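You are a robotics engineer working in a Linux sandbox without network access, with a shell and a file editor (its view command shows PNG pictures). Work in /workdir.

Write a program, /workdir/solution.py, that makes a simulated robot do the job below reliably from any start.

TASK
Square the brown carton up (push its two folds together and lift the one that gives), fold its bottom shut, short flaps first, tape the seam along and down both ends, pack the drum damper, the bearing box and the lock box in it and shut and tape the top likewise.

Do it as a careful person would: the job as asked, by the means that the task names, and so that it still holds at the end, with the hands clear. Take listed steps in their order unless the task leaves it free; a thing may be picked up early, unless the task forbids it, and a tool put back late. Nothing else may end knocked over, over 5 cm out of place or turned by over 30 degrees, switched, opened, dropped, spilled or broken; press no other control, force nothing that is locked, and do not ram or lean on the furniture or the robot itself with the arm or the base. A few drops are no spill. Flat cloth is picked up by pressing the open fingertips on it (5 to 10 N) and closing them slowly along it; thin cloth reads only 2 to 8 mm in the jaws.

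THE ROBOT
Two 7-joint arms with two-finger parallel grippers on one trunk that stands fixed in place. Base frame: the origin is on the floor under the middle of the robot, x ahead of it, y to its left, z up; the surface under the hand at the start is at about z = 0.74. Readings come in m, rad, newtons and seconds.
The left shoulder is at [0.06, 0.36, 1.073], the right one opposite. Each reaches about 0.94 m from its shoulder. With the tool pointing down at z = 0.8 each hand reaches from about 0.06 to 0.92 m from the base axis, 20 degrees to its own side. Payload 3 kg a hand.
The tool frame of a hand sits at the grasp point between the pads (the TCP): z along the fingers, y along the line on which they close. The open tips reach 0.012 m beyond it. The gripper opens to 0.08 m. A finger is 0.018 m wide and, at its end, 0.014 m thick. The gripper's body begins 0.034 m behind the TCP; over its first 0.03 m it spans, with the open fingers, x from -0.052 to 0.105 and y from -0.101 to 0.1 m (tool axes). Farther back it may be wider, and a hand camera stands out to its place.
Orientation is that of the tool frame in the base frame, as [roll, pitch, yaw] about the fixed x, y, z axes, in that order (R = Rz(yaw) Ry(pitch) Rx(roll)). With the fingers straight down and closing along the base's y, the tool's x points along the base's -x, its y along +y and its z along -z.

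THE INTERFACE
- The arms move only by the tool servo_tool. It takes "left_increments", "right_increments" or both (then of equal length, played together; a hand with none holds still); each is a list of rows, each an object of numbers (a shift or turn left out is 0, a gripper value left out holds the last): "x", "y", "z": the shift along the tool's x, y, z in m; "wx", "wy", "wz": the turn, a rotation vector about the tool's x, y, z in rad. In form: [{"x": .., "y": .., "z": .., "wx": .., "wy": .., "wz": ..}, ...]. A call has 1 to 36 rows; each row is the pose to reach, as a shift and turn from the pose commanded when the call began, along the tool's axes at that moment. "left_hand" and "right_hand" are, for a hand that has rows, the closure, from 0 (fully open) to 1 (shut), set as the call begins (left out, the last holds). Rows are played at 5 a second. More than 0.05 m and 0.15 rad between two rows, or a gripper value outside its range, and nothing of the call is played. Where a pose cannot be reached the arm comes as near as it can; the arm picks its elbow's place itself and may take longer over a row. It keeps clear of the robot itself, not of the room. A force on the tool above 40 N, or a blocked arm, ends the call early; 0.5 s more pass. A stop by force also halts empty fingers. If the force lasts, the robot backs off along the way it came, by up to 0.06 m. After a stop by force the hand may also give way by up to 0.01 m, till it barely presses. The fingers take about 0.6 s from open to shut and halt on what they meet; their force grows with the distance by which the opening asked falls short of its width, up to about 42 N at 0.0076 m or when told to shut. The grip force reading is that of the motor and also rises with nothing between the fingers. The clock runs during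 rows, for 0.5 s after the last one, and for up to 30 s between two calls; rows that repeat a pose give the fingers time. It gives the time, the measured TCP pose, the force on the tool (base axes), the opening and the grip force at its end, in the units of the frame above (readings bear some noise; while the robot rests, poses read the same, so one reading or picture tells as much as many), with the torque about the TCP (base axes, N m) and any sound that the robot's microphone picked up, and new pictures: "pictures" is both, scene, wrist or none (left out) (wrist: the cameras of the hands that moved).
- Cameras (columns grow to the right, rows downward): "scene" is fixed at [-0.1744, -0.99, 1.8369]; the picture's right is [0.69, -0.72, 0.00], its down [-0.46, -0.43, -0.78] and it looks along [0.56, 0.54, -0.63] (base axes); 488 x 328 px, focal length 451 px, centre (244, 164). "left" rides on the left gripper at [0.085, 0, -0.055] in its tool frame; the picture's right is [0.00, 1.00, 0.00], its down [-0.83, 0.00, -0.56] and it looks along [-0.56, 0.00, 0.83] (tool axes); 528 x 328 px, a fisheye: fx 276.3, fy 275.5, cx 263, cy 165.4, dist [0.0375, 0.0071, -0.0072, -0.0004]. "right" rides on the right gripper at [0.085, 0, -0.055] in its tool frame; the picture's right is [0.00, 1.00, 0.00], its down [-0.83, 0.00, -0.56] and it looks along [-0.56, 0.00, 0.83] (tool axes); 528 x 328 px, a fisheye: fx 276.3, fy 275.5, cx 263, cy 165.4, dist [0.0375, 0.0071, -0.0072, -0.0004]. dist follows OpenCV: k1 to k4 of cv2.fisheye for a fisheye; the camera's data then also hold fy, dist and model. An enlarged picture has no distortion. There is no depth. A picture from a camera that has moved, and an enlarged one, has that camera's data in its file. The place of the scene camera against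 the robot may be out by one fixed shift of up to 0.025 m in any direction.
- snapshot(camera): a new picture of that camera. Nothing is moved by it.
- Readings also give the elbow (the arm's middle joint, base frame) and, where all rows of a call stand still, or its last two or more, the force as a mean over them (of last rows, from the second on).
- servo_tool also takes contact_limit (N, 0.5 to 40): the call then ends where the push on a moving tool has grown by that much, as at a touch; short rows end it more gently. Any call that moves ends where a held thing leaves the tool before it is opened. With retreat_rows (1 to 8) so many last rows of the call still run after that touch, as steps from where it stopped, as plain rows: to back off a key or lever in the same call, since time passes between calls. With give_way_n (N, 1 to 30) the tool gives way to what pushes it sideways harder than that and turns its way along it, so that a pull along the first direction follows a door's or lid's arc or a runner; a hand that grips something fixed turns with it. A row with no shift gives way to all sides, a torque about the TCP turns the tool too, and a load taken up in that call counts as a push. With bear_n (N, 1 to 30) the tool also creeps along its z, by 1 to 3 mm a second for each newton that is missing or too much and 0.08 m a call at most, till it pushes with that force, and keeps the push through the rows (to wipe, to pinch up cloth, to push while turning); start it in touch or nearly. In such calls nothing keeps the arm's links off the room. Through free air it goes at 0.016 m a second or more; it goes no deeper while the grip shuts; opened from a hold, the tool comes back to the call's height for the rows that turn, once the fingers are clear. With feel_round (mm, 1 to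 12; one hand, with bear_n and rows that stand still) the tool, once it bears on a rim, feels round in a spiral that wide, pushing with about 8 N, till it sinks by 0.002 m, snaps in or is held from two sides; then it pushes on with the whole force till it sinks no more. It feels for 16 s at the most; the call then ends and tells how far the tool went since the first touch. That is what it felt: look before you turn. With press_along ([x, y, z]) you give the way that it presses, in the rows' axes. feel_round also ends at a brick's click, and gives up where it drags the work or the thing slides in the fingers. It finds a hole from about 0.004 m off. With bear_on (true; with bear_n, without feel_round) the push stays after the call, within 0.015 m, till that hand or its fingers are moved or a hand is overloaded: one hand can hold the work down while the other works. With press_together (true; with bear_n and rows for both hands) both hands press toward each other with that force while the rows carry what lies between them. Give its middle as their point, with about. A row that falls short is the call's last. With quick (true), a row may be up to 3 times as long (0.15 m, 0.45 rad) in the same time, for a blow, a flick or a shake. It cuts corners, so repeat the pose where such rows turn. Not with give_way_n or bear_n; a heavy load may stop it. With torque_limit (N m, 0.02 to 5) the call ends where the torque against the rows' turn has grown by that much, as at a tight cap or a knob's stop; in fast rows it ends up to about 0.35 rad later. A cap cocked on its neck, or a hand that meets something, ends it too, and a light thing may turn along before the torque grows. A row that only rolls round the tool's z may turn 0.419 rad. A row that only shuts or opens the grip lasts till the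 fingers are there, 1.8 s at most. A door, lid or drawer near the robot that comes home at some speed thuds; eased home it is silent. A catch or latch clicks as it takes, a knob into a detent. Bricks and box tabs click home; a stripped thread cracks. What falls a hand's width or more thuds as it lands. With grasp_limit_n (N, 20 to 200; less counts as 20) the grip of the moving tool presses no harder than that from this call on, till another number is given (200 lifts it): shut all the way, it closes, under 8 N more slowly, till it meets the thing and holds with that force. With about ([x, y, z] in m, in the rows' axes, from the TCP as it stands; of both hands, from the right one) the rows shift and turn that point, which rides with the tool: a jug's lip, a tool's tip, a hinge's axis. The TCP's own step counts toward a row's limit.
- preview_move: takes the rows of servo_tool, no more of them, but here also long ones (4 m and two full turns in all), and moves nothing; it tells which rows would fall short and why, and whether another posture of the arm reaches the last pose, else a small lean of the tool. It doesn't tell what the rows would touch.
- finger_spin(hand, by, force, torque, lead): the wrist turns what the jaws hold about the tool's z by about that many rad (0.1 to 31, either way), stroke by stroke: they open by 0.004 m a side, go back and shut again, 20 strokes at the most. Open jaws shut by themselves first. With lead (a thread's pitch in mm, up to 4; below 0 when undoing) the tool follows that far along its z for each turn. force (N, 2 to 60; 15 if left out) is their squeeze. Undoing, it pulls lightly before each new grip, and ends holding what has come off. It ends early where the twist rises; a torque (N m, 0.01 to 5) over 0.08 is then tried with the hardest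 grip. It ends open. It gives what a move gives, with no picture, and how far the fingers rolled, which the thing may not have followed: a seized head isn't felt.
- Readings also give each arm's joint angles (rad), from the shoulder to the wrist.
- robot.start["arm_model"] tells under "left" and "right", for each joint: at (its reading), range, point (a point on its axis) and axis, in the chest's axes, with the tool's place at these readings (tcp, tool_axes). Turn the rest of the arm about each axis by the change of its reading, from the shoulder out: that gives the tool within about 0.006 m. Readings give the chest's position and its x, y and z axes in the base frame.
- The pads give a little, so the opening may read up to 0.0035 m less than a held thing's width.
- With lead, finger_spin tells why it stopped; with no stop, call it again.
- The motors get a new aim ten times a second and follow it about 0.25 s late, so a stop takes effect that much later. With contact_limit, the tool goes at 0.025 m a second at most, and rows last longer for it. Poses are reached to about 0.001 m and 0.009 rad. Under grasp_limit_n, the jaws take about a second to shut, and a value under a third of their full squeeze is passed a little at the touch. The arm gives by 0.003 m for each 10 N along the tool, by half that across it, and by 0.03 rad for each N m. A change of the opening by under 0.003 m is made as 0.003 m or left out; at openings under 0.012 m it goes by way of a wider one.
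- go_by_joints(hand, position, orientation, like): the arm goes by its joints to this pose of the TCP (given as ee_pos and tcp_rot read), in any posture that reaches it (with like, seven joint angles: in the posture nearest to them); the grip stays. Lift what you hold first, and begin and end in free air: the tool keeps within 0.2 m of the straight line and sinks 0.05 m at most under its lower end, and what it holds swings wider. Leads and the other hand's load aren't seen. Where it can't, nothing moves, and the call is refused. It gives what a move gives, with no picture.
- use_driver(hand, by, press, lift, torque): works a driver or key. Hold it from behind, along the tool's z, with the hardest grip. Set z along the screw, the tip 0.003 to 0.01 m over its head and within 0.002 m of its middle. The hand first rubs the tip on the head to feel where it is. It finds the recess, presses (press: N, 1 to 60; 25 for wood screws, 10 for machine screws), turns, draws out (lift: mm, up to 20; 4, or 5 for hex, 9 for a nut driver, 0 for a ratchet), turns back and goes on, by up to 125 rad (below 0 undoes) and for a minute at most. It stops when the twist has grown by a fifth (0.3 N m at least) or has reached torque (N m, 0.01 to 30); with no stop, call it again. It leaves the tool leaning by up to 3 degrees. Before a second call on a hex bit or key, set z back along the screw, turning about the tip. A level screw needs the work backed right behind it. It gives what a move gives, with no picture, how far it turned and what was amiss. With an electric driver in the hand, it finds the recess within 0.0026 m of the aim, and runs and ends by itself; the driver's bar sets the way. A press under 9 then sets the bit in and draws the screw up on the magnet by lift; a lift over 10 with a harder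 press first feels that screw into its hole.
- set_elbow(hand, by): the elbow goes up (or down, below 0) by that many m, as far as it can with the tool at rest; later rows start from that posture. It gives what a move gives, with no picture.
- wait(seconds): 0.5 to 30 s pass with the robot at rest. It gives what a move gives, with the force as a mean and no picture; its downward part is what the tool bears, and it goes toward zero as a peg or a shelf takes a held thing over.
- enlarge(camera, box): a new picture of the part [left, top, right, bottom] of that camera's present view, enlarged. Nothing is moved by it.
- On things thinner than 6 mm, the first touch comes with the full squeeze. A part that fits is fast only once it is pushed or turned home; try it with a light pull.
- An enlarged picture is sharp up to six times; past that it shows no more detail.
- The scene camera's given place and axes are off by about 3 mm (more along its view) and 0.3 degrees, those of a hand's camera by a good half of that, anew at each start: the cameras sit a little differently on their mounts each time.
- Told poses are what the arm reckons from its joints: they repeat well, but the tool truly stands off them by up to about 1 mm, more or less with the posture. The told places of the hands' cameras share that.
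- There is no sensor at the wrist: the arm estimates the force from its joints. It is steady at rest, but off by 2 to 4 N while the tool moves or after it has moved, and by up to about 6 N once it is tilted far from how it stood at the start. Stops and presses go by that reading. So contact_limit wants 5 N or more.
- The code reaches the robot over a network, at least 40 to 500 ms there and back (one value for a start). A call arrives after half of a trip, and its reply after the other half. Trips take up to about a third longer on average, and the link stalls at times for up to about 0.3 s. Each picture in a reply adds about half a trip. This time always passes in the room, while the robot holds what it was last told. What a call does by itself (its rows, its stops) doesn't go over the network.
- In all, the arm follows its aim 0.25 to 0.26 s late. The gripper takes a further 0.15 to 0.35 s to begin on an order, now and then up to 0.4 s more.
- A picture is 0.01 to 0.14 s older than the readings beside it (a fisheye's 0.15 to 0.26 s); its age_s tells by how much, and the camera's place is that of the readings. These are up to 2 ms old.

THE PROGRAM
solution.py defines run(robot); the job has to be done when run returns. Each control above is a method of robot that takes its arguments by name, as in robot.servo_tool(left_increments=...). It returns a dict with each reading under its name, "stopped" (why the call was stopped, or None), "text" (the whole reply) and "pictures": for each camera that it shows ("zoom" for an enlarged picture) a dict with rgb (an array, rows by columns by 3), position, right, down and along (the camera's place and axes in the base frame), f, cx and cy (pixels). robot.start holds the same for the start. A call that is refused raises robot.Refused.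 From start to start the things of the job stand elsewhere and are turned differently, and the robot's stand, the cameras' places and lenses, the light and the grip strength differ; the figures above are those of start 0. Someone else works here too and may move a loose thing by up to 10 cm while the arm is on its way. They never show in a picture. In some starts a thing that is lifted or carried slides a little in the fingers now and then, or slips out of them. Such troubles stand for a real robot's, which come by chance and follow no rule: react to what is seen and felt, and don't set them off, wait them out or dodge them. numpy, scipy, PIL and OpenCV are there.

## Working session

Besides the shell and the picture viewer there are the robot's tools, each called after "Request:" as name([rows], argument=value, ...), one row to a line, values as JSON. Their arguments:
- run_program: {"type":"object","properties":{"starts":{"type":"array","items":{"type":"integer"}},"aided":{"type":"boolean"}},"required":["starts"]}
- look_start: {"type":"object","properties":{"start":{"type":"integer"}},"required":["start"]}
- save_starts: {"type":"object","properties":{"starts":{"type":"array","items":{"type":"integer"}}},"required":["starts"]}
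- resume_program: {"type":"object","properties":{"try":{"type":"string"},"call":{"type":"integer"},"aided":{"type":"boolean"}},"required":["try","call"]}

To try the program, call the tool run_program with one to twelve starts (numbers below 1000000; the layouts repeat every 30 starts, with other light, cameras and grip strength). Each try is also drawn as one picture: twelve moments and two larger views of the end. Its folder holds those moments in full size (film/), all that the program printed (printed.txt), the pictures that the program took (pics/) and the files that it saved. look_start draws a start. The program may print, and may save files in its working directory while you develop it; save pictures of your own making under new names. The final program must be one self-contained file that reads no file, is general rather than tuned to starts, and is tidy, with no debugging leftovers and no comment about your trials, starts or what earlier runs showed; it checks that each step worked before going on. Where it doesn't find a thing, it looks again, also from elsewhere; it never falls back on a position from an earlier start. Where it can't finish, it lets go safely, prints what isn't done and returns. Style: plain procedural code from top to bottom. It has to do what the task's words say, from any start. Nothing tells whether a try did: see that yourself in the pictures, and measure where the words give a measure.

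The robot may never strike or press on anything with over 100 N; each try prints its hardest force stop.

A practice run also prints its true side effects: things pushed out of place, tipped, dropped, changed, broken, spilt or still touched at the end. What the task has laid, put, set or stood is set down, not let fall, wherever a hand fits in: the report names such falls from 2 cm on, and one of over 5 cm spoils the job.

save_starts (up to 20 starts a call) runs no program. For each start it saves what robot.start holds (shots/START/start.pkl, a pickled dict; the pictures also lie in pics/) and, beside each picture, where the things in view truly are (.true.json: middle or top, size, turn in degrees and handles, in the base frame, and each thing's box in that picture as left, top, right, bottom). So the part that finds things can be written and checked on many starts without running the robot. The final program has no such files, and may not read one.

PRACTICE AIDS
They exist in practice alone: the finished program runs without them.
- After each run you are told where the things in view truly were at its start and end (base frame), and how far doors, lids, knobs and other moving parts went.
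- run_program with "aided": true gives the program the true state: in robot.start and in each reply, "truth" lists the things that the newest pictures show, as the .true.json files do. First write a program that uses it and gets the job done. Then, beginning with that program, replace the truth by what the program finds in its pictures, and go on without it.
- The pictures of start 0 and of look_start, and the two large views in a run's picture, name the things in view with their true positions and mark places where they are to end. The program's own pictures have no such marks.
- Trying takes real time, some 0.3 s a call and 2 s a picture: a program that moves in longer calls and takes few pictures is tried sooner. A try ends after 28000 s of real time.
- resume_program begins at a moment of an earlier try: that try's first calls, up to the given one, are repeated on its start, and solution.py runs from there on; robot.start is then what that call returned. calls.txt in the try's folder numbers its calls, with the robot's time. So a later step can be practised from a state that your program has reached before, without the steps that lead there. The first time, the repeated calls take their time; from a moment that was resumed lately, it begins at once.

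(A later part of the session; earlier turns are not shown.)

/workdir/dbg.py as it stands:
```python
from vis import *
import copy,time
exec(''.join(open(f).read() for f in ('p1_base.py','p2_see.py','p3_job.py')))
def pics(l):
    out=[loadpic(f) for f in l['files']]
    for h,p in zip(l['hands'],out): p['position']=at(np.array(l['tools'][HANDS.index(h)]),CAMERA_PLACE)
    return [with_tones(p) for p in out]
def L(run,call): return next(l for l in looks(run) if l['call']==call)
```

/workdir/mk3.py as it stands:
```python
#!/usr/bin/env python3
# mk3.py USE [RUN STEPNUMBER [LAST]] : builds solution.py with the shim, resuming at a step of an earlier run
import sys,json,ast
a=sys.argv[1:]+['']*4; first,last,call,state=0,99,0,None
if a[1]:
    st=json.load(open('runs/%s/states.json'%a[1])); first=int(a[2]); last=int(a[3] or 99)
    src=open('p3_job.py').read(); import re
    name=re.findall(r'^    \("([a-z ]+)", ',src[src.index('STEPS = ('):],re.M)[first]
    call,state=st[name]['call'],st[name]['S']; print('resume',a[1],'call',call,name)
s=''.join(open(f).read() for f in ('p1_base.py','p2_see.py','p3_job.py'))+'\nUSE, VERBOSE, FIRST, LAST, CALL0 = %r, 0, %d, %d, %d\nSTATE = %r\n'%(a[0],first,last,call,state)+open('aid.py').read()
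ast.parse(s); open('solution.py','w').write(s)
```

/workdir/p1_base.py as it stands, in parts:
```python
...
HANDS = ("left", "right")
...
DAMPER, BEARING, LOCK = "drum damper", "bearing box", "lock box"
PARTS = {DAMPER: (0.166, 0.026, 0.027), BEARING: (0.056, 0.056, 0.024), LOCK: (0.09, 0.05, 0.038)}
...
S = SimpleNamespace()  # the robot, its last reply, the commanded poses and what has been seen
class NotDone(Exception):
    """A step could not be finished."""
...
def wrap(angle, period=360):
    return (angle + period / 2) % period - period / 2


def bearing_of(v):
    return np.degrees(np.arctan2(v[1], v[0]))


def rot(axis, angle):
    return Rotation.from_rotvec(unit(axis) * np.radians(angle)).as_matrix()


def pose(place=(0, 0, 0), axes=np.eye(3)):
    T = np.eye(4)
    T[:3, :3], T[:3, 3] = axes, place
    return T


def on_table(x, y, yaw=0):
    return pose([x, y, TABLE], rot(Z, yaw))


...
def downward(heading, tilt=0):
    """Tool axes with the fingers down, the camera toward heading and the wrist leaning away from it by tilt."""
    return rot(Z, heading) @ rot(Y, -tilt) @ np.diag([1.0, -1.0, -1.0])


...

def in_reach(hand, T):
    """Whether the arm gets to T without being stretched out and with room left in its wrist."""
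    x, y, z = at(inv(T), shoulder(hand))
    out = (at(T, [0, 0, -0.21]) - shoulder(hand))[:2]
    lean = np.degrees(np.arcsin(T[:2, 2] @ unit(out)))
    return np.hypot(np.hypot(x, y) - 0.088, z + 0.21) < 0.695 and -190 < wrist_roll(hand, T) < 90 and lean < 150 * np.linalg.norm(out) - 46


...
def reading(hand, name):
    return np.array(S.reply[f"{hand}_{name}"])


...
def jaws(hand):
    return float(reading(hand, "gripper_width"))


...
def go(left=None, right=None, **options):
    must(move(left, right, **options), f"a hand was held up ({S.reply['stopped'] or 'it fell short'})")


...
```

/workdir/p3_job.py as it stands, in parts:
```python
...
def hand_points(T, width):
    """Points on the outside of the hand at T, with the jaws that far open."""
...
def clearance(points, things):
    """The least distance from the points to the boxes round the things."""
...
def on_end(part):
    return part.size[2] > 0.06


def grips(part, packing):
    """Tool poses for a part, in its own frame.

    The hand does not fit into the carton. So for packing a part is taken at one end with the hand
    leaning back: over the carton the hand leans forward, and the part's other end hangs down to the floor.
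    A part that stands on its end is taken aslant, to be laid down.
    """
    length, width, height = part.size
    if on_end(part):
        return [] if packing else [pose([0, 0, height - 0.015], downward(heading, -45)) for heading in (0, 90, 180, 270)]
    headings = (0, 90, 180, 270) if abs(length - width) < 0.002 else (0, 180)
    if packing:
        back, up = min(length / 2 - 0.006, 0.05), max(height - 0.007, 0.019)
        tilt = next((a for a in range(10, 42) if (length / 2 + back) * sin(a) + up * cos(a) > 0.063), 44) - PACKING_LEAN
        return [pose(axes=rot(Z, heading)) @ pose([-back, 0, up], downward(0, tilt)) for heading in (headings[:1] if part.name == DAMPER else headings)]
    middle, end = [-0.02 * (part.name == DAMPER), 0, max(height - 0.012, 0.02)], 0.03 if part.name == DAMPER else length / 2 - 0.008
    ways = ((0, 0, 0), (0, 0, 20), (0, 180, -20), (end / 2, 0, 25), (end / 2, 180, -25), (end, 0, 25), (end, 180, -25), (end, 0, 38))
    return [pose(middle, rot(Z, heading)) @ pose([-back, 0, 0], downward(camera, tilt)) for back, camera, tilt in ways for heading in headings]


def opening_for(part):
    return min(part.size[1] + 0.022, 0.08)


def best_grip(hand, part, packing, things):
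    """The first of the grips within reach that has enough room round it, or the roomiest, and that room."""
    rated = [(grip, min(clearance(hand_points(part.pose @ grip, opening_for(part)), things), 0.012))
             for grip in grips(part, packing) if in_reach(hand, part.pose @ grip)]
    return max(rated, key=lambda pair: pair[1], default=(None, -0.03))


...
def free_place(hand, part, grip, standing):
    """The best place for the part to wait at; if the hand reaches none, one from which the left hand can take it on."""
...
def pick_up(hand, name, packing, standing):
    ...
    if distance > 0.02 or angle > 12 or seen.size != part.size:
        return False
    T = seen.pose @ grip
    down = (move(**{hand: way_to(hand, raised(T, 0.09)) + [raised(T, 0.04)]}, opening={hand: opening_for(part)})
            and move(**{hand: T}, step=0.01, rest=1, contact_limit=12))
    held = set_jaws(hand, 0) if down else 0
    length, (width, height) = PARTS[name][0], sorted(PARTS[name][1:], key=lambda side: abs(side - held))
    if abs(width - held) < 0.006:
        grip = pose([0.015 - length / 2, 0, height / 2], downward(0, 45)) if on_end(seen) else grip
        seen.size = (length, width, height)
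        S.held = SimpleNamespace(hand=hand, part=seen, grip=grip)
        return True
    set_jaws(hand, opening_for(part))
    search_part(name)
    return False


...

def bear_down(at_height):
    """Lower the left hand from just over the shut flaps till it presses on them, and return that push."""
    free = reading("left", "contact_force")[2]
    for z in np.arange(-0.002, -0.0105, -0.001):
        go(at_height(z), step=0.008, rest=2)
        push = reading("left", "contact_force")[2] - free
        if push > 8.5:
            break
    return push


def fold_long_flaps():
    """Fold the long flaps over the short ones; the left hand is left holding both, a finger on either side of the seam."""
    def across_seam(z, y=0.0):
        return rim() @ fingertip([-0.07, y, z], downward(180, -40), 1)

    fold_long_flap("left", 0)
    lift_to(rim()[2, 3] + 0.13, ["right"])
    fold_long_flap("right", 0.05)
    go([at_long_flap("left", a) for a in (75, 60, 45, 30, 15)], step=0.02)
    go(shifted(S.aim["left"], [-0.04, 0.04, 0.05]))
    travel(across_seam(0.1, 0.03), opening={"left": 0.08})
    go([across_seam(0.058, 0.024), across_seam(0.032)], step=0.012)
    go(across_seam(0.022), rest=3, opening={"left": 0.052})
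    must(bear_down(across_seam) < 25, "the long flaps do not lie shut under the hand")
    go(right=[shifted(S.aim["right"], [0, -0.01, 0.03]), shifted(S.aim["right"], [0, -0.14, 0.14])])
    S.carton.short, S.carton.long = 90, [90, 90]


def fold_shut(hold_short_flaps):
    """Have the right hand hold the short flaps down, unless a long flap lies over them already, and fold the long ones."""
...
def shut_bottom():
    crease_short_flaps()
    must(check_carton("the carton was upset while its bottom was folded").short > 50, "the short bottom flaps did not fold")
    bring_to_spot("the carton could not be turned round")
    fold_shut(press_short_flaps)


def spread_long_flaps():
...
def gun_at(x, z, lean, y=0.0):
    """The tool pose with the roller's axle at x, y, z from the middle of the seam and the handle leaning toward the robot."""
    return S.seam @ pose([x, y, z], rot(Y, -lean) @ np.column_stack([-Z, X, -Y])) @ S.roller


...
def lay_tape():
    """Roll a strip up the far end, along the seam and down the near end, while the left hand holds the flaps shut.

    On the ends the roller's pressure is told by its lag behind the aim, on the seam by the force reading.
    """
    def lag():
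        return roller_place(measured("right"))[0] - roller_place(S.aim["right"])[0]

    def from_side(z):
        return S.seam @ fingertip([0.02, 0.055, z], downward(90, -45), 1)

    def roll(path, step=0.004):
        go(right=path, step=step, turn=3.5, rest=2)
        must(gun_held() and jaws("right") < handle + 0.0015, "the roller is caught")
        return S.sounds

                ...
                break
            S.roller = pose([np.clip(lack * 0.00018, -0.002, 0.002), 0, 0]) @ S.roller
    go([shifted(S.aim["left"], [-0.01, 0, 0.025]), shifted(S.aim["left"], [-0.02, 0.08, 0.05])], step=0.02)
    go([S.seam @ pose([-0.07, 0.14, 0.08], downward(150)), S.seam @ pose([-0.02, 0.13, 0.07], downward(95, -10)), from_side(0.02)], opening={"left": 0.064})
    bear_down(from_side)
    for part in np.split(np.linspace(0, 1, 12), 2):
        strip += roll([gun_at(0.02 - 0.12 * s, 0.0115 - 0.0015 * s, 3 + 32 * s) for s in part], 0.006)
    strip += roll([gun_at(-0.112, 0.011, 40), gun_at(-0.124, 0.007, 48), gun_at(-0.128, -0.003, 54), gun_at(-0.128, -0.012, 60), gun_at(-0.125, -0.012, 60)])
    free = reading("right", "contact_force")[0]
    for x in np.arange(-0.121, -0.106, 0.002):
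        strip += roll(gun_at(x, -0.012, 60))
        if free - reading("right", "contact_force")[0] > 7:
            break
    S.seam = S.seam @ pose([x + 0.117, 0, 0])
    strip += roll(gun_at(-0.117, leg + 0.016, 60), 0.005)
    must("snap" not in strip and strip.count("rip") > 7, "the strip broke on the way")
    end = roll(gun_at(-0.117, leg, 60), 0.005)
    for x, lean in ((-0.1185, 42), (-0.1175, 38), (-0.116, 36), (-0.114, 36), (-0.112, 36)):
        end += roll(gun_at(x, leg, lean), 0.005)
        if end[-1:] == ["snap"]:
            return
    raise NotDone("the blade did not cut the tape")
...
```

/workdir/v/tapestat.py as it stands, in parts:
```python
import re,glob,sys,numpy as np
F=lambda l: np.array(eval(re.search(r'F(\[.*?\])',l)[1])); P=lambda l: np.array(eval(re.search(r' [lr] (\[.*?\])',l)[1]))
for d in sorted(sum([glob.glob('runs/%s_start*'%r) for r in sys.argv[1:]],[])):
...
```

```bash
cd /workdir && python3 - <<'E'
import glob,re,numpy as np
# forces at the descent across the seam and at the end of the long flap folds
a=[];b=[]
for f in glob.glob('runs/05[4-9]_start*/moves.txt'):
    L=open(f).read().split('\n')
    for i,l in enumerate(L):
        if 'bear_down' in l and i>2 and 'fold_long_flaps' in L[i-1]:
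            a.append(round(np.linalg.norm(eval(re.search(r'F(\[.*?\])',L[i-2])[1]))))
            b.append(round(np.linalg.norm(eval(re.search(r'F(\[.*?\])',L[i-6])[1]))) if 'F[' in L[i-6] else -1)
print(sorted(a)); print(sorted(b))
s=open('p3_job.py').read()
old=s[s.index('    free = reading("right", "contact_force")[0]\n'):s.index('    S.seam = S.seam @ pose([x + 0.117, 0, 0])')]
new='''    slack = lag()
    for x in np.arange(-0.121, -0.104, 0.002):
        strip += roll(gun_at(x, -0.012, 60))
        if slack - lag() > 0.003 or jaws("right") > handle + 0.0005:
            break
'''
s=s.replace(old,new)
s=s.replace('''    ways = ((0, 0, 0), (0, 0, 20), (0, 180, -20), (end / 2, 0, 25), (end / 2, 180, -25), (end, 0, 25), (end, 180, -25), (end, 0, 38))
''','''    ways = [(0, 0, 0), (0, 0, 20), (0, 180, -20), (end / 2, 0, 25), (end / 2, 180, -25), (end, 0, 25), (end, 180, -25), (end, 0, 38)]
    ways += [(end, 180, -33), (end, 15, 38), (end, -15, 38)]
''')
s=s.replace('''    A part that stands on its end is taken aslant, to be laid down.
''','''    A part that stands on its end is taken aslant, to be laid down. The last grips are askew, for a far
    part that leaves the wrist no room: it turns into the jaws as they shut.
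''')
s=s.replace('''    rated = [(grip, min(clearance(hand_points(part.pose @ grip, opening_for(part)), things), 0.012))
             for grip in grips(part, packing) if in_reach(hand, part.pose @ grip)]
    return max(rated, key=lambda pair: pair[1], default=(None, -0.03))
''','''    ways = grips(part, packing)
    ways = ([grip for grip in ways if in_reach(hand, part.pose @ grip)]
            or [grip for grip in ways if not packing and in_reach(hand, part.pose @ grip, 0.714)])
    rated = [(grip, min(clearance(hand_points(part.pose @ grip, opening_for(part)), things), 0.012)) for grip in ways]
    return max(rated, key=lambda pair: pair[1], default=(None, -0.03))
''')
s=s.replace('''        grip = pose([0.015 - length / 2, 0, height / 2], downward(0, 45)) if on_end(seen) else grip
''','''        grip = pose(grip[:3, 3], rot(Z, -wrap(bearing_of(grip[:3, 1]), 90)) @ grip[:3, :3])
        grip = pose([0.015 - length / 2, 0, height / 2], downward(0, 45)) if on_end(seen) else grip
''')
open('p3_job.py','w').write(s)
s=open('p1_base.py').read()
s=s.replace('''def in_reach(hand, T):
    """Whether the arm gets to T without being stretched out and with room left in its wrist."""''','''def in_reach(hand, T, stretch=0.695):
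    """Whether the arm gets to T with room left in its wrist and no more stretch than that from shoulder to wrist."""''').replace("z + 0.21) < 0.695 and","z + 0.21) < stretch and")
open('p1_base.py','w').write(s)
E
sed -n 90,110p fake.py
python3 - <<'E'
from dbg import *
import dbg
S.edge,S.left_edge=0.545,0.485; S.spot=np.array([0.66,-0.08]); S.flat=on_table(0.74,-0.25,7)
print('lock box: hand, stretch class, free place')
for yaw in (-40,-25,-10,5,20):
  print('yaw',yaw)
  for y in (0.3,0.2,0.1,0.0,-0.1):
    row=''
    for x in (0.86,0.88,0.9,0.92,0.94,0.96,0.98,1.0):
        p=SimpleNamespace(name=LOCK,size=PARTS[LOCK],pose=on_table(x,y,yaw)); S.parts={LOCK:p}; c='.'
        for h in HANDS:
            g=best_grip(h,p,False,[])[0]
            if g is not None:
                c=h[0].upper() if in_reach(h,p.pose@g) else h[0]
                g=pose(g[:3,3],rot(Z,-wrap(bearing_of(g[:3,1]),90))@g[:3,:3])
                try: free_place(h,p,g,False)
                except NotDone: c+='!'
                break
        row+=c.ljust(3)
    print('  ',y,'\t',row)
E
```

```text
[0, 1, 1, 1, 1, 1, 1, 2, 2, 2, 2, 2, 2, 2, 2, 3, 3, 3, 3, 3, 4, 4, 4, 4, 4, 4]
[3, 3, 4, 4, 5, 5, 5, 5, 5, 5, 6, 6, 6, 6, 6, 6, 6, 7, 7, 7, 7, 7, 7, 7, 8, 10]
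19:((.65,-.23,-64),[(.67,-.07,6),(.66,.09,-50),(.87,-.05,-1)],(.78,-.62,-5),0.545,0.38)}
if __name__=='__main__':
    for a in sys.argv[1:]:
        print('start',a); trial(*L[int(a.rstrip('p'))],last=(0,1,2,8,9,10) if a.endswith('p') else 99)
lock box: hand, stretch class, free place
yaw -40
   0.3 	 L  L  L  L  l  .  .  .  
   0.2 	 L  L  L  L  l  .  .  .  
   0.1 	 L  L  L  l  .  .  .  .  
   0.0 	 L  L  l  .  .  .  .  .  
   -0.1 	 R  R  r  .  .  .  .  .  
yaw -25
   0.3 	 L  L  L  L  L  l  .  .  
   0.2 	 L  L  L  L  L  l  .  .  
   0.1 	 L  L  L  L  l  .  .  .  
   0.0 	 L  L  l  .  .  .  .  .  
   -0.1 	 R  R  R  r  .  .  .  .  
yaw -10
   0.3 	 L  L  L  L  L  l  .  .  
   0.2 	 L  L  L  L  L  l  .  .  
   0.1 	 L  L  L  L  l  .  .  .  
   0.0 	 L  L  l  .  .  .  .  .  
   -0.1 	 R  R  R  r  .  .  .  .  
yaw 5
   0.3 	 L  L  L  L  L  l  .  .  
   0.2 	 L  L  L  L  L  l  .  .  
   0.1 	 L  L  L  L  l  .  .  .  
   0.0 	 L  L  l  .  .  .  .  .  
   -0.1 	 R  R  R  R  r  .  .  .  
yaw 20
   0.3 	 L  L  L  L  L  l  .  .  
   0.2 	 L  L  L  L  L  l  .  .  
   0.1 	 L  L  L  l  .  .  .  .  
   0.0 	 L  l  r  .  .  .  .  .  
   -0.1 	 R  R  R  R  r  .  .  .  
```

```bash
cd /workdir && python3 - <<'E'
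s=open('p3_job.py').read()
s=s.replace("go([across_seam(0.058, 0.024), across_seam(0.032)], step=0.012)","go([across_seam(0.058, 0.024), across_seam(0.032)], step=0.012, contact_limit=20)")
s=s.replace('''            return
        fold_long_flaps()
    raise NotDone(f"the tape does not hold''','''            return
        fold_shut(press_short_flaps)
    raise NotDone(f"the tape does not hold''')
s=s.replace("On the ends the roller's pressure is told by its lag behind the aim, on the seam by the force reading.","On the ends the roller's pressure is told by its lag behind the aim, on the seam by the force reading.\n    The tape is heard to rip off the roll as it is laid, and to snap where it is cut.")
open('p3_job.py','w').write(s)
E
python3 fake.py 0 3 12 19 2>&1 | cut -c1-170 | tail -24; python3 mk3.py all
```

```text
start 0
   staged [([0.73, 0.31], 0), ([0.73, 0.22], 0), ([0.86, 0.17], 8)]
    quarter_turn:366 left q7 margin 0.08 err 0.000 jump 0.09 arm 0.21 [-0.13, 0.74, 0.6, 1.89, 1.98, 0.32, -3.57] [0.658, 0.063, 0.831]
    quarter_turn:367 left q7 margin 0.06 err 0.000 jump 0.01 arm 0.21 [-0.08, 0.77, 0.6, 1.84, 2.02, 0.29, -3.59] [0.658, 0.038, 0.831]
    quarter_turn:368 left q7 margin 0.09 err 0.000 jump 0.03 arm 0.22 [-0.09, 0.74, 0.62, 1.86, 2.01, 0.28, -3.56] [0.658, 0.038, 0.843]
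The carton is packed and taped at the bottom and the top.
   time 710
start 3
   staged [([0.71, 0.31], 0), ([0.71, 0.22], 0), ([0.71, 0.4], 0)]
The carton is packed and taped at the bottom and the top.
   time 733
start 12
   staged [([0.73, 0.31], 0), ([0.73, 0.4], 0), ([0.76, 0.22], 0)]
    pick_up:184 left q7 margin 0.02 err 0.000 jump 0.07 arm 0.13 [-0.2, 0.69, 0.21, 2.13, 0.4, -0.24, -3.63] [0.703, 0.4, 0.799]
    pick_up:185 left q7 margin 0.01 err 0.000 jump 0.02 arm 0.09 [-0.22, 0.8, 0.23, 2.08, 0.37, -0.3, -3.64] [0.703, 0.4, 0.759]
    pick_up:186 left q7 margin 0.01 err 0.000 jump 0.00 arm 0.09 [-0.22, 0.8, 0.23, 2.08, 0.37, -0.3, -3.64] [0.703, 0.4, 0.759]
    lower_into_carton:581 left q7 margin 0.01 err 0.000 jump 0.08 arm 0.12 [-0.21, 0.72, 0.22, 2.11, 0.39, -0.26, -3.63] [0.703, 0.4, 0.787]
The carton is packed and taped at the bottom and the top.
   time 739
start 19
   staged [([0.79, 0.25], 0), ([0.73, 0.31], 0), ([0.6, 0.28], 90)]
The carton is packed and taped at the bottom and the top.
   time 764
```

Request:
run_program(starts=[63,68,69,72,73,74,75,76], aided=true)

```text
start 63: the program ran to its end; ended at 736 s after 385 calls; force stops 0; side effects: drum damper was let fall 3 cm into its place; bearing box was let fall 3 cm into its place; picture: runs/060_start63/film.png
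truly, at the start (base frame, m): brown carton middle [0.672, -0.144, 0.742], turned -85.0 degrees; drum damper middle [0.797, 0.063, 0.753], turned 2.0 degrees; brown carton inside top [0.627, -0.149, 0.818], turned -85.0 degrees; bearing box middle [0.716, 0.177, 0.752], turned -51.0 degrees; lock box middle [0.905, 0.147, 0.759], turned -16.0 degrees; brown carton back bottom flap middle [0.598, -0.302, 0.751], turned to 0.0 degrees (shut 90.0, open 0.0); brown carton right bottom flap middle [0.604, -0.332, 0.744], turned to -0.0 degrees (shut 90.0, open 0.0); brown carton back wall middle [0.686, -0.294, 0.751], turned to 178.0 degrees (shut 90.0, open 0.0); brown carton right wall middle [0.689, -0.324, 0.744], turned to 2.0 degrees (shut 90.0, open 0.0); brown carton front bottom flap middle [0.583, -0.153, 0.742], turned to 0.0 degrees (shut 90.0, open 0.0); brown carton left bottom flap middle [0.585, -0.122, 0.748], turned to 0.0 degrees (shut 90.0, open 0.0); brown carton back top flap middle [0.774, -0.285, 0.751], turned to 0.0 degrees (shut 90.0, open 0.0); brown carton right top flap middle [0.773, -0.316, 0.744], turned to -0.0 degrees (shut 90.0, open 0.0); brown carton left wall middle [0.669, -0.114, 0.748], turned to 2.0 degrees (shut 90.0, open 0.0); brown carton left top flap middle [0.754, -0.106, 0.748], turned to 0.0 degrees (shut 90.0, open 0.0); brown carton front top flap middle [0.76, -0.136, 0.742], turned to 0.0 degrees (shut 90.0, open 0.0)
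truly, at the end (base frame, m): brown carton middle [0.674, -0.002, 0.792], turned -5.0 degrees; brown carton back top flap middle [0.67, -0.118, 0.843], turned to 90.0 degrees (shut 90.0, open 0.0); brown carton front top flap middle [0.671, -0.04, 0.843], turned to 90.2 degrees (shut 90.0, open 0.0); brown carton left top flap middle [0.602, -0.072, 0.839], turned to 89.9 degrees (shut 90.0, open 0.0); brown carton back wall middle [0.667, -0.156, 0.792], turned to 92.2 degrees (shut 90.0, open 0.0); brown carton right top flap middle [0.739, -0.086, 0.839], turned to 89.9 degrees (shut 90.0, open 0.0); brown carton left wall middle [0.564, -0.071, 0.792], turned to 87.8 degrees (shut 90.0, open 0.0); brown carton right wall middle [0.777, -0.088, 0.792], turned to 87.8 degrees (shut 90.0, open 0.0); brown carton front bottom flap middle [0.671, -0.04, 0.742], turned to 90.0 degrees (shut 90.0, open 0.0)
truly, parts that move: brown carton back bottom flap turns from 90 (shut) to 0 (open) degrees: 0 at the start, -0.9 to 90.3 on the way, 90 at the end; brown carton right bottom flap turns from 90 (shut) to 0 (open) degrees: -0 at the start, -0 to 113.7 on the way, 89.7 at the end; brown carton back wall turns from 90 (shut) to 0 (open) degrees: 178 at the start, 45 to 178 on the way, 92.2 at the end; brown carton right wall turns from 90 (shut) to 0 (open) degrees: 2 at the start, 2 to 135 on the way, 87.8 at the end; brown carton front bottom flap turns from 90 (shut) to 0 (open) degrees: 0 at the start, 0 to 90.3 on the way, 90 at the end; brown carton left bottom flap turns from 90 (shut) to 0 (open) degrees: 0 at the start, 0 to 113.7 on the way, 89.7 at the end; brown carton back top flap turns from 90 (shut) to 0 (open) degrees: 0 at the start, -129.2 to 90.3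 on the way, 90 at the end; brown carton right top flap turns from 90 (shut) to 0 (open) degrees: -0 at the start, -0 to 90 on the way, 89.9 at the end
The carton is packed and taped at the bottom and the top.

start 68: the program ran to its end; ended at 733 s after 383 calls; force stops 0; side effects: drum damper was let fall 3 cm into its place; picture: runs/060_start68/film.png
truly, at the start (base frame, m): brown carton middle [0.707, -0.172, 0.742], turned -88.0 degrees; drum damper middle [0.737, 0.04, 0.753], turned -4.0 degrees; brown carton inside top [0.663, -0.173, 0.818], turned -88.0 degrees; bearing box middle [0.603, 0.171, 0.752], turned -49.0 degrees; lock box middle [0.724, 0.193, 0.759], turned -20.0 degrees; brown carton back bottom flap middle [0.623, -0.324, 0.751], turned to 0.0 degrees (shut 90.0, open 0.0); brown carton back wall middle [0.712, -0.322, 0.751], turned to 178.0 degrees (shut 90.0, open 0.0); brown carton front bottom flap middle [0.619, -0.174, 0.742], turned to 0.0 degrees (shut 90.0, open 0.0); brown carton right wall middle [0.713, -0.352, 0.744], turned to 2.0 degrees (shut 90.0, open 0.0); brown carton left bottom flap middle [0.622, -0.144, 0.748], turned to 0.0 degrees (shut 90.0, open 0.0); brown carton left wall middle [0.706, -0.142, 0.748], turned to 2.0 degrees (shut 90.0, open 0.0); brown carton back top flap middle [0.801, -0.319, 0.751], turned to 0.0 degrees (shut 90.0, open 0.0); brown carton front top flap middle [0.796, -0.169, 0.742], turned to 0.0 degrees (shut 90.0, open 0.0); brown carton left top flap middle [0.791, -0.139, 0.748], turned to 0.0 degrees (shut 90.0, open 0.0); red tape gun middle [0.77, -0.55, 0.769], turned -11.0 degrees
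truly, at the end (base frame, m): brown carton middle [0.657, -0.007, 0.792], turned -3.0 degrees; brown carton back top flap middle [0.656, -0.123, 0.843], turned to 90.0 degrees (shut 90.0, open 0.0); brown carton front top flap middle [0.655, -0.045, 0.843], turned to 90.2 degrees (shut 90.0, open 0.0); brown carton left top flap middle [0.587, -0.08, 0.839], turned to 89.9 degrees (shut 90.0, open 0.0); brown carton back wall middle [0.655, -0.161, 0.792], turned to 91.9 degrees (shut 90.0, open 0.0); brown carton right top flap middle [0.724, -0.088, 0.839], turned to 89.9 degrees (shut 90.0, open 0.0); brown carton left wall middle [0.549, -0.079, 0.792], turned to 88.1 degrees (shut 90.0, open 0.0); brown carton right wall middle [0.762, -0.089, 0.792], turned to 88.1 degrees (shut 90.0, open 0.0)
truly, parts that move: brown carton back bottom flap turns from 90 (shut) to 0 (open) degrees: 0 at the start, -0.1 to 90.3 on the way, 90 at the end; brown carton back wall turns from 90 (shut) to 0 (open) degrees: 178 at the start, 45.2 to 178 on the way, 91.9 at the end; brown carton front bottom flap turns from 90 (shut) to 0 (open) degrees: 0 at the start, 0 to 90.3 on the way, 90 at the end; brown carton right wall turns from 90 (shut) to 0 (open) degrees: 2 at the start, 2 to 134.8 on the way, 88.1 at the end; brown carton left bottom flap turns from 90 (shut) to 0 (open) degrees: 0 at the start, 0 to 116.2 on the way, 89.7 at the end; brown carton left wall turns from 90 (shut) to 0 (open) degrees: 2 at the start, 2 to 134.8 on the way, 88.1 at the end; brown carton back top flap turns from 90 (shut) to 0 (open) degrees: 0 at the start, -132.7 to 90.1 on the way, 90 at the end; brown carton front top flap turns from 90 (shut) to 0 (open) degrees: 0 at the start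, -128.6 to 90.3 on the way, 90.2 at the end
The carton is packed and taped at the bottom and the top.

start 69: the program ran to its end; ended at 691 s after 362 calls; force stops 1, the hardest at 40 N; side effects: drum damper was let fall 3 cm into its place; bearing box was let fall 4 cm into its place; lock box was let fall 2 cm into its place; picture: runs/060_start69/film.png
truly, at the start (base frame, m): brown carton middle [0.706, -0.126, 0.742], turned -93.0 degrees; drum damper middle [0.781, 0.052, 0.753], turned 9.0 degrees; brown carton inside top [0.661, -0.124, 0.818], turned -93.0 degrees; bearing box middle [0.628, 0.182, 0.752], turned -91.0 degrees; lock box middle [0.726, 0.237, 0.759], turned -10.0 degrees; brown carton back bottom flap middle [0.61, -0.272, 0.751], turned to 0.0 degrees (shut 90.0, open 0.0); brown carton back wall middle [0.699, -0.276, 0.751], turned to 178.0 degrees (shut 90.0, open 0.0); brown carton front bottom flap middle [0.617, -0.122, 0.742], turned to 0.0 degrees (shut 90.0, open 0.0); brown carton left bottom flap middle [0.622, -0.092, 0.748], turned to 0.0 degrees (shut 90.0, open 0.0); brown carton left wall middle [0.707, -0.096, 0.748], turned to 2.0 degrees (shut 90.0, open 0.0); brown carton back top flap middle [0.788, -0.28, 0.751], turned to 0.0 degrees (shut 90.0, open 0.0); brown carton front top flap middle [0.794, -0.13, 0.742], turned to 0.0 degrees (shut 90.0, open 0.0); brown carton left top flap middle [0.792, -0.1, 0.748], turned to 0.0 degrees (shut 90.0, open 0.0)
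truly, at the end (base frame, m): brown carton middle [0.658, -0.004, 0.792], turned -1.0 degrees; brown carton front top flap middle [0.658, -0.042, 0.843], turned to 90.2 degrees (shut 90.0, open 0.0); brown carton back top flap middle [0.659, -0.12, 0.843], turned to 90.0 degrees (shut 90.0, open 0.0); brown carton left top flap middle [0.59, -0.079, 0.839], turned to 89.9 degrees (shut 90.0, open 0.0); brown carton back wall middle [0.659, -0.158, 0.792], turned to 91.3 degrees (shut 90.0, open 0.0); brown carton right top flap middle [0.727, -0.083, 0.839], turned to 89.9 degrees (shut 90.0, open 0.0); brown carton left wall middle [0.552, -0.079, 0.792], turned to 88.7 degrees (shut 90.0, open 0.0); brown carton right wall middle [0.765, -0.083, 0.792], turned to 88.7 degrees (shut 90.0, open 0.0)
truly, parts that move: brown carton back bottom flap turns from 90 (shut) to 0 (open) degrees: 0 at the start, -0.1 to 90.3 on the way, 90 at the end; brown carton back wall turns from 90 (shut) to 0 (open) degrees: 178 at the start, 45 to 178 on the way, 91.3 at the end; brown carton front bottom flap turns from 90 (shut) to 0 (open) degrees: 0 at the start, 0 to 90.3 on the way, 90 at the end; brown carton left bottom flap turns from 90 (shut) to 0 (open) degrees: 0 at the start, 0 to 118.3 on the way, 89.7 at the end; brown carton left wall turns from 90 (shut) to 0 (open) degrees: 2 at the start, 2 to 135 on the way, 88.7 at the end; brown carton back top flap turns from 90 (shut) to 0 (open) degrees: 0 at the start, -129.6 to 90.3 on the way, 90 at the end; brown carton front top flap turns from 90 (shut) to 0 (open) degrees: 0 at the start, -132.4 to 90.3 on the way, 90.2 at the end; brown carton left top flap turns from 90 (shut) to 0 (open) degrees: 0 at the start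, 0 to 90 on the way, 89.9 at the end
The carton is packed and taped at the bottom and the top.

start 72: the program ran to its end; ended at 801 s after 374 calls; force stops 0; side effects: drum damper was let fall 3 cm into its place; picture: runs/060_start72/film.png
truly, at the start (base frame, m): brown carton middle [0.734, -0.173, 0.742], turned -83.0 degrees; drum damper middle [0.674, 0.031, 0.753], turned 7.0 degrees; brown carton inside top [0.69, -0.178, 0.818], turned -83.0 degrees; bearing box middle [0.631, 0.163, 0.752], turned -90.0 degrees; lock box middle [0.899, 0.088, 0.759], turned -24.0 degrees; brown carton back bottom flap middle [0.663, -0.332, 0.751], turned to 0.0 degrees (shut 90.0, open 0.0); brown carton front bottom flap middle [0.646, -0.183, 0.742], turned to 0.0 degrees (shut 90.0, open 0.0); brown carton left bottom flap middle [0.646, -0.153, 0.748], turned to 0.0 degrees (shut 90.0, open 0.0); brown carton right bottom flap middle [0.67, -0.362, 0.744], turned to -0.0 degrees (shut 90.0, open 0.0); brown carton back wall middle [0.751, -0.322, 0.751], turned to 178.0 degrees (shut 90.0, open 0.0); brown carton left wall middle [0.731, -0.143, 0.748], turned to 2.0 degrees (shut 90.0, open 0.0); brown carton right wall middle [0.755, -0.352, 0.744], turned to 2.0 degrees (shut 90.0, open 0.0); brown carton left top flap middle [0.815, -0.133, 0.748], turned to 0.0 degrees (shut 90.0, open 0.0); brown carton back top flap middle [0.84, -0.312, 0.751], turned to 0.0 degrees (shut 90.0, open 0.0); brown carton front top flap middle [0.822, -0.163, 0.742], turned to 0.0 degrees (shut 90.0, open 0.0); brown carton right top flap middle [0.839, -0.342, 0.744], turned to -0.0 degrees (shut 90.0, open 0.0)
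truly, at the end (base frame, m): brown carton middle [0.661, -0.005, 0.792], turned -4.0 degrees; brown carton back top flap middle [0.659, -0.121, 0.843], turned to 89.9 degrees (shut 90.0, open 0.0); brown carton front top flap middle [0.659, -0.043, 0.843], turned to 90.2 degrees (shut 90.0, open 0.0); brown carton left top flap middle [0.59, -0.075, 0.839], turned to 89.9 degrees (shut 90.0, open 0.0); brown carton back wall middle [0.656, -0.159, 0.792], turned to 92.4 degrees (shut 90.0, open 0.0); brown carton right top flap middle [0.727, -0.088, 0.839], turned to 89.9 degrees (shut 90.0, open 0.0); brown carton left wall middle [0.552, -0.074, 0.792], turned to 87.6 degrees (shut 90.0, open 0.0); brown carton right wall middle [0.765, -0.09, 0.792], turned to 87.6 degrees (shut 90.0, open 0.0)
truly, parts that move: brown carton back bottom flap turns from 90 (shut) to 0 (open) degrees: 0 at the start, -0.3 to 90.3 on the way, 90 at the end; brown carton front bottom flap turns from 90 (shut) to 0 (open) degrees: 0 at the start, 0 to 90.3 on the way, 90 at the end; brown carton left bottom flap turns from 90 (shut) to 0 (open) degrees: 0 at the start, 0 to 117.2 on the way, 89.7 at the end; brown carton right bottom flap turns from 90 (shut) to 0 (open) degrees: -0 at the start, -0 to 116.7 on the way, 89.7 at the end; brown carton back wall turns from 90 (shut) to 0 (open) degrees: 178 at the start, 45 to 178 on the way, 92.4 at the end; brown carton left wall turns from 90 (shut) to 0 (open) degrees: 2 at the start, 2 to 135 on the way, 87.6 at the end; brown carton right wall turns from 90 (shut) to 0 (open) degrees: 2 at the start, 2 to 135 on the way, 87.6 at the end; brown carton left top flap turns from 90 (shut) to 0 (open) degrees: 0 at the start, 0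 to 90 on the way, 89.9 at the end
The carton is packed and taped at the bottom and the top.

start 73: the program ran to its end; ended at 198 s after 108 calls; force stops 0; side effects: none; picture: runs/060_start73/film.png
truly, at the start (base frame, m): brown carton middle [0.744, -0.11, 0.742], turned -96.0 degrees; drum damper middle [0.643, 0.064, 0.753], turned -1.0 degrees; brown carton inside top [0.7, -0.105, 0.818], turned -96.0 degrees; bearing box middle [0.621, 0.185, 0.752], turned -97.0 degrees; lock box middle [0.758, 0.219, 0.759], turned 8.0 degrees; brown carton back bottom flap middle [0.639, -0.25, 0.751], turned to 0.0 degrees (shut 90.0, open 0.0); brown carton back wall middle [0.728, -0.259, 0.751], turned to 178.0 degrees (shut 90.0, open 0.0); brown carton front bottom flap middle [0.656, -0.101, 0.742], turned to 0.0 degrees (shut 90.0, open 0.0); brown carton left bottom flap middle [0.663, -0.071, 0.748], turned to 0.0 degrees (shut 90.0, open 0.0); brown carton left wall middle [0.747, -0.08, 0.748], turned to 2.0 degrees (shut 90.0, open 0.0); brown carton back top flap middle [0.816, -0.269, 0.751], turned to 0.0 degrees (shut 90.0, open 0.0); brown carton front top flap middle [0.832, -0.12, 0.742], turned to 0.0 degrees (shut 90.0, open 0.0); brown carton left top flap middle [0.832, -0.089, 0.748], turned to 0.0 degrees (shut 90.0, open 0.0)
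truly, at the end (base frame, m): brown carton middle [0.654, 0.064, 0.742], turned -89.0 degrees; drum damper middle [0.723, 0.34, 0.753], turned 0.0 degrees; brown carton inside top [0.609, 0.064, 0.818], turned -89.0 degrees; bearing box middle [0.599, 0.25, 0.752], turned 89.0 degrees; lock box middle [0.758, 0.219, 0.759], turned 8.0 degrees; brown carton left bottom flap middle [0.569, 0.1, 0.774], turned to 0.0 degrees (shut 90.0, open 0.0)
truly, parts that move: brown carton back bottom flap turns from 90 (shut) to 0 (open) degrees: 0 at the start, 0 to 0 on the way, 0 at the end; brown carton back wall turns from 90 (shut) to 0 (open) degrees: 178 at the start, 106.6 to 178 on the way, 157.8 at the end; brown carton front bottom flap turns from 90 (shut) to 0 (open) degrees: 0 at the start, 0 to 0.1 on the way, 0.1 at the end; brown carton left bottom flap turns from 90 (shut) to 0 (open) degrees: 0 at the start, 0 to 0 on the way, 0 at the end; brown carton left wall turns from 90 (shut) to 0 (open) degrees: 2 at the start, 2 to 73.4 on the way, 22.2 at the end; brown carton back top flap turns from 90 (shut) to 0 (open) degrees: 0 at the start, 0 to 0 on the way, 0 at the end; brown carton front top flap turns from 90 (shut) to 0 (open) degrees: 0 at the start, 0 to 0 on the way, 0 at the end; brown carton left top flap turns from 90 (shut) to 0 (open) degrees: 0 at the start, 0 to 0 on the way, 0 at the end
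Stopped: the carton did not open. Not done: squaring the carton up; standing it bottom up; folding the bottom shut; taping the bottom; turning the carton upright; spreading the top flaps; packing the drum damper; packing the bearing box; packing the lock box; folding the top shut; taping the top.

start 74: the program ran to its end; ended at 1095 s after 493 calls; force stops 0; side effects: drum damper was let fall 3 cm into its place; picture: runs/060_start74/film.png
truly, at the start (base frame, m): brown carton middle [0.676, -0.137, 0.742], turned -78.0 degrees; drum damper middle [0.716, 0.013, 0.753], turned -2.0 degrees; brown carton inside top [0.633, -0.146, 0.818], turned -78.0 degrees; bearing box middle [0.657, 0.199, 0.752], turned -57.0 degrees; lock box middle [0.818, 0.191, 0.759], turned -10.0 degrees; brown carton back bottom flap middle [0.621, -0.302, 0.751], turned to 0.0 degrees (shut 90.0, open 0.0); brown carton right bottom flap middle [0.631, -0.331, 0.744], turned to -0.0 degrees (shut 90.0, open 0.0); brown carton back wall middle [0.708, -0.283, 0.751], turned to 178.0 degrees (shut 90.0, open 0.0); brown carton right wall middle [0.714, -0.313, 0.744], turned to 2.0 degrees (shut 90.0, open 0.0); brown carton front bottom flap middle [0.589, -0.155, 0.742], turned to 0.0 degrees (shut 90.0, open 0.0); brown carton left bottom flap middle [0.587, -0.125, 0.748], turned to 0.0 degrees (shut 90.0, open 0.0); brown carton back top flap middle [0.795, -0.264, 0.751], turned to 0.0 degrees (shut 90.0, open 0.0); brown carton left wall middle [0.67, -0.107, 0.748], turned to 2.0 degrees (shut 90.0, open 0.0); brown carton right top flap middle [0.797, -0.295, 0.744], turned to -0.0 degrees (shut 90.0, open 0.0); brown carton front top flap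 middle [0.763, -0.118, 0.742], turned to 0.0 degrees (shut 90.0, open 0.0); brown carton left top flap middle [0.753, -0.089, 0.748], turned to 0.0 degrees (shut 90.0, open 0.0)
truly, at the end (base frame, m): brown carton middle [0.658, 0.0, 0.792], turned -2.0 degrees; brown carton front top flap middle [0.657, -0.039, 0.843], turned to 90.2 degrees (shut 90.0, open 0.0); brown carton back top flap middle [0.66, -0.116, 0.843], turned to 90.0 degrees (shut 90.0, open 0.0); brown carton left top flap middle [0.589, -0.074, 0.839], turned to 89.9 degrees (shut 90.0, open 0.0); brown carton back wall middle [0.659, -0.154, 0.792], turned to 92.0 degrees (shut 90.0, open 0.0); brown carton right top flap middle [0.727, -0.08, 0.839], turned to 89.9 degrees (shut 90.0, open 0.0); brown carton left wall middle [0.551, -0.075, 0.792], turned to 88.0 degrees (shut 90.0, open 0.0); brown carton right wall middle [0.765, -0.08, 0.792], turned to 88.0 degrees (shut 90.0, open 0.0)
truly, parts that move: brown carton back bottom flap turns from 90 (shut) to 0 (open) degrees: 0 at the start, -0.4 to 90.2 on the way, 90 at the end; brown carton right bottom flap turns from 90 (shut) to 0 (open) degrees: -0 at the start, -0 to 118.6 on the way, 89.7 at the end; brown carton back wall turns from 90 (shut) to 0 (open) degrees: 178 at the start, 45 to 178 on the way, 92 at the end; brown carton right wall turns from 90 (shut) to 0 (open) degrees: 2 at the start, 2 to 135 on the way, 88 at the end; brown carton front bottom flap turns from 90 (shut) to 0 (open) degrees: 0 at the start, 0 to 90.3 on the way, 90 at the end; brown carton left bottom flap turns from 90 (shut) to 0 (open) degrees: 0 at the start, 0 to 118.8 on the way, 89.7 at the end; brown carton back top flap turns from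 90 (shut) to 0 (open) degrees: 0 at the start, -128.2 to 90.3 on the way, 90 at the end; brown carton left wall turns from 90 (shut) to 0 (open) degrees: 2 at the start, 2 to 135 on the way, 88 at the end
The carton is packed and taped at the bottom and the top.

start 75: the program ran to its end; ended at 741 s after 359 calls; force stops 0; side effects: bearing box was let fall 3 cm into its place; lock box was let fall 2 cm into its place; picture: runs/060_start75/film.png
truly, at the start (base frame, m): drum damper middle [0.674, 0.041, 0.753], turned 9.0 degrees; brown carton inside top [0.731, -0.138, 0.818], turned -126.0 degrees; bearing box middle [0.613, 0.206, 0.752], turned -109.0 degrees; lock box middle [0.718, 0.207, 0.759], turned 1.0 degrees; brown carton back bottom flap middle [0.607, -0.233, 0.751], turned to 0.0 degrees (shut 90.0, open 0.0); brown carton right bottom flap middle [0.592, -0.259, 0.744], turned to -0.0 degrees (shut 90.0, open 0.0); brown carton back wall middle [0.679, -0.285, 0.751], turned to 178.0 degrees (shut 90.0, open 0.0); brown carton front bottom flap middle [0.695, -0.112, 0.742], turned to 0.0 degrees (shut 90.0, open 0.0); brown carton left bottom flap middle [0.716, -0.09, 0.748], turned to 0.0 degrees (shut 90.0, open 0.0); brown carton back top flap middle [0.751, -0.337, 0.751], turned to 0.0 degrees (shut 90.0, open 0.0); brown carton left wall middle [0.785, -0.14, 0.748], turned to 2.0 degrees (shut 90.0, open 0.0); brown carton front top flap middle [0.839, -0.216, 0.742], turned to 0.0 degrees (shut 90.0, open 0.0)
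truly, at the end (base frame, m): brown carton middle [0.656, -0.001, 0.792], turned -1.0 degrees; brown carton front top flap middle [0.656, -0.039, 0.843], turned to 90.2 degrees (shut 90.0, open 0.0); brown carton back top flap middle [0.658, -0.116, 0.843], turned to 90.0 degrees (shut 90.0, open 0.0); brown carton left top flap middle [0.588, -0.076, 0.839], turned to 89.9 degrees (shut 90.0, open 0.0); brown carton back wall middle [0.658, -0.154, 0.792], turned to 91.4 degrees (shut 90.0, open 0.0); brown carton right top flap middle [0.726, -0.079, 0.839], turned to 89.9 degrees (shut 90.0, open 0.0); brown carton left wall middle [0.55, -0.076, 0.792], turned to 88.6 degrees (shut 90.0, open 0.0); brown carton right wall middle [0.764, -0.079, 0.792], turned to 88.6 degrees (shut 90.0, open 0.0)
truly, parts that move: brown carton back bottom flap turns from 90 (shut) to 0 (open) degrees: 0 at the start, -0.4 to 90.3 on the way, 90 at the end; brown carton right bottom flap turns from 90 (shut) to 0 (open) degrees: -0 at the start, -0 to 117.8 on the way, 89.7 at the end; brown carton back wall turns from 90 (shut) to 0 (open) degrees: 178 at the start, 45 to 178 on the way, 91.4 at the end; brown carton front bottom flap turns from 90 (shut) to 0 (open) degrees: 0 at the start, 0 to 90.3 on the way, 90 at the end; brown carton left bottom flap turns from 90 (shut) to 0 (open) degrees: 0 at the start, 0 to 117.4 on the way, 89.7 at the end; brown carton back top flap turns from 90 (shut) to 0 (open) degrees: 0 at the start, -130.2 to 90.3 on the way, 90 at the end; brown carton left wall turns from 90 (shut) to 0 (open) degrees: 2 at the start, 2 to 135 on the way, 88.6 at the end; brown carton front top flap turns from 90 (shut) to 0 (open) degrees: 0 at the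 start, -130.2 to 90.3 on the way, 90.2 at the end
The carton is packed and taped at the bottom and the top.

start 76: the program ran to its end; ended at 1115 s after 548 calls; force stops 0; side effects: drum damper was let fall 3 cm into its place; bearing box was let fall 3 cm into its place; picture: runs/060_start76/film.png
truly, at the start (base frame, m): brown carton middle [0.654, -0.086, 0.742], turned -76.0 degrees; drum damper middle [0.75, 0.08, 0.753], turned 11.0 degrees; brown carton inside top [0.61, -0.097, 0.818], turned -76.0 degrees; bearing box middle [0.649, 0.2, 0.752], turned -95.0 degrees; lock box middle [0.752, 0.232, 0.759], turned -30.0 degrees; brown carton back bottom flap middle [0.603, -0.253, 0.751], turned to 0.0 degrees (shut 90.0, open 0.0); brown carton back wall middle [0.69, -0.232, 0.751], turned to 178.0 degrees (shut 90.0, open 0.0); brown carton front bottom flap middle [0.567, -0.107, 0.742], turned to 0.0 degrees (shut 90.0, open 0.0); brown carton back top flap middle [0.776, -0.21, 0.751], turned to 0.0 degrees (shut 90.0, open 0.0); brown carton left bottom flap middle [0.564, -0.077, 0.748], turned to 0.0 degrees (shut 90.0, open 0.0); brown carton left wall middle [0.646, -0.057, 0.748], turned to 2.0 degrees (shut 90.0, open 0.0); brown carton front top flap middle [0.74, -0.065, 0.742], turned to 0.0 degrees (shut 90.0, open 0.0); brown carton left top flap middle [0.729, -0.036, 0.748], turned to 0.0 degrees (shut 90.0, open 0.0)
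truly, at the end (base frame, m): brown carton middle [0.658, -0.001, 0.792], turned -3.0 degrees; brown carton front top flap middle [0.656, -0.039, 0.843], turned to 90.0 degrees (shut 90.0, open 0.0); brown carton back top flap middle [0.658, -0.116, 0.843], turned to 89.8 degrees (shut 90.0, open 0.0); brown carton left top flap middle [0.589, -0.073, 0.839], turned to 89.7 degrees (shut 90.0, open 0.0); brown carton back wall middle [0.656, -0.154, 0.792], turned to 91.9 degrees (shut 90.0, open 0.0); brown carton right top flap middle [0.726, -0.082, 0.839], turned to 89.7 degrees (shut 90.0, open 0.0); brown carton left wall middle [0.55, -0.073, 0.792], turned to 88.1 degrees (shut 90.0, open 0.0); brown carton right wall middle [0.764, -0.082, 0.792], turned to 88.1 degrees (shut 90.0, open 0.0)
truly, parts that move: brown carton back bottom flap turns from 90 (shut) to 0 (open) degrees: 0 at the start, 0 to 90.3 on the way, 90 at the end; brown carton back wall turns from 90 (shut) to 0 (open) degrees: 178 at the start, 45 to 178 on the way, 91.9 at the end; brown carton front bottom flap turns from 90 (shut) to 0 (open) degrees: 0 at the start, 0 to 90.3 on the way, 90 at the end; brown carton back top flap turns from 90 (shut) to 0 (open) degrees: 0 at the start, -128.8 to 90.3 on the way, 89.8 at the end; brown carton left bottom flap turns from 90 (shut) to 0 (open) degrees: 0 at the start, 0 to 118.3 on the way, 89.7 at the end; brown carton left wall turns from 90 (shut) to 0 (open) degrees: 2 at the start, 2 to 135 on the way, 88.1 at the end; brown carton front top flap turns from 90 (shut) to 0 (open) degrees: 0 at the start, -133.9 to 90.3 on the way, 90 at the end; brown carton left top flap turns from 90 (shut) to 0 (open) degrees: 0 at the start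, 0 to 90 on the way, 89.7 at the end
The carton is packed and taped at the bottom and the top.
```

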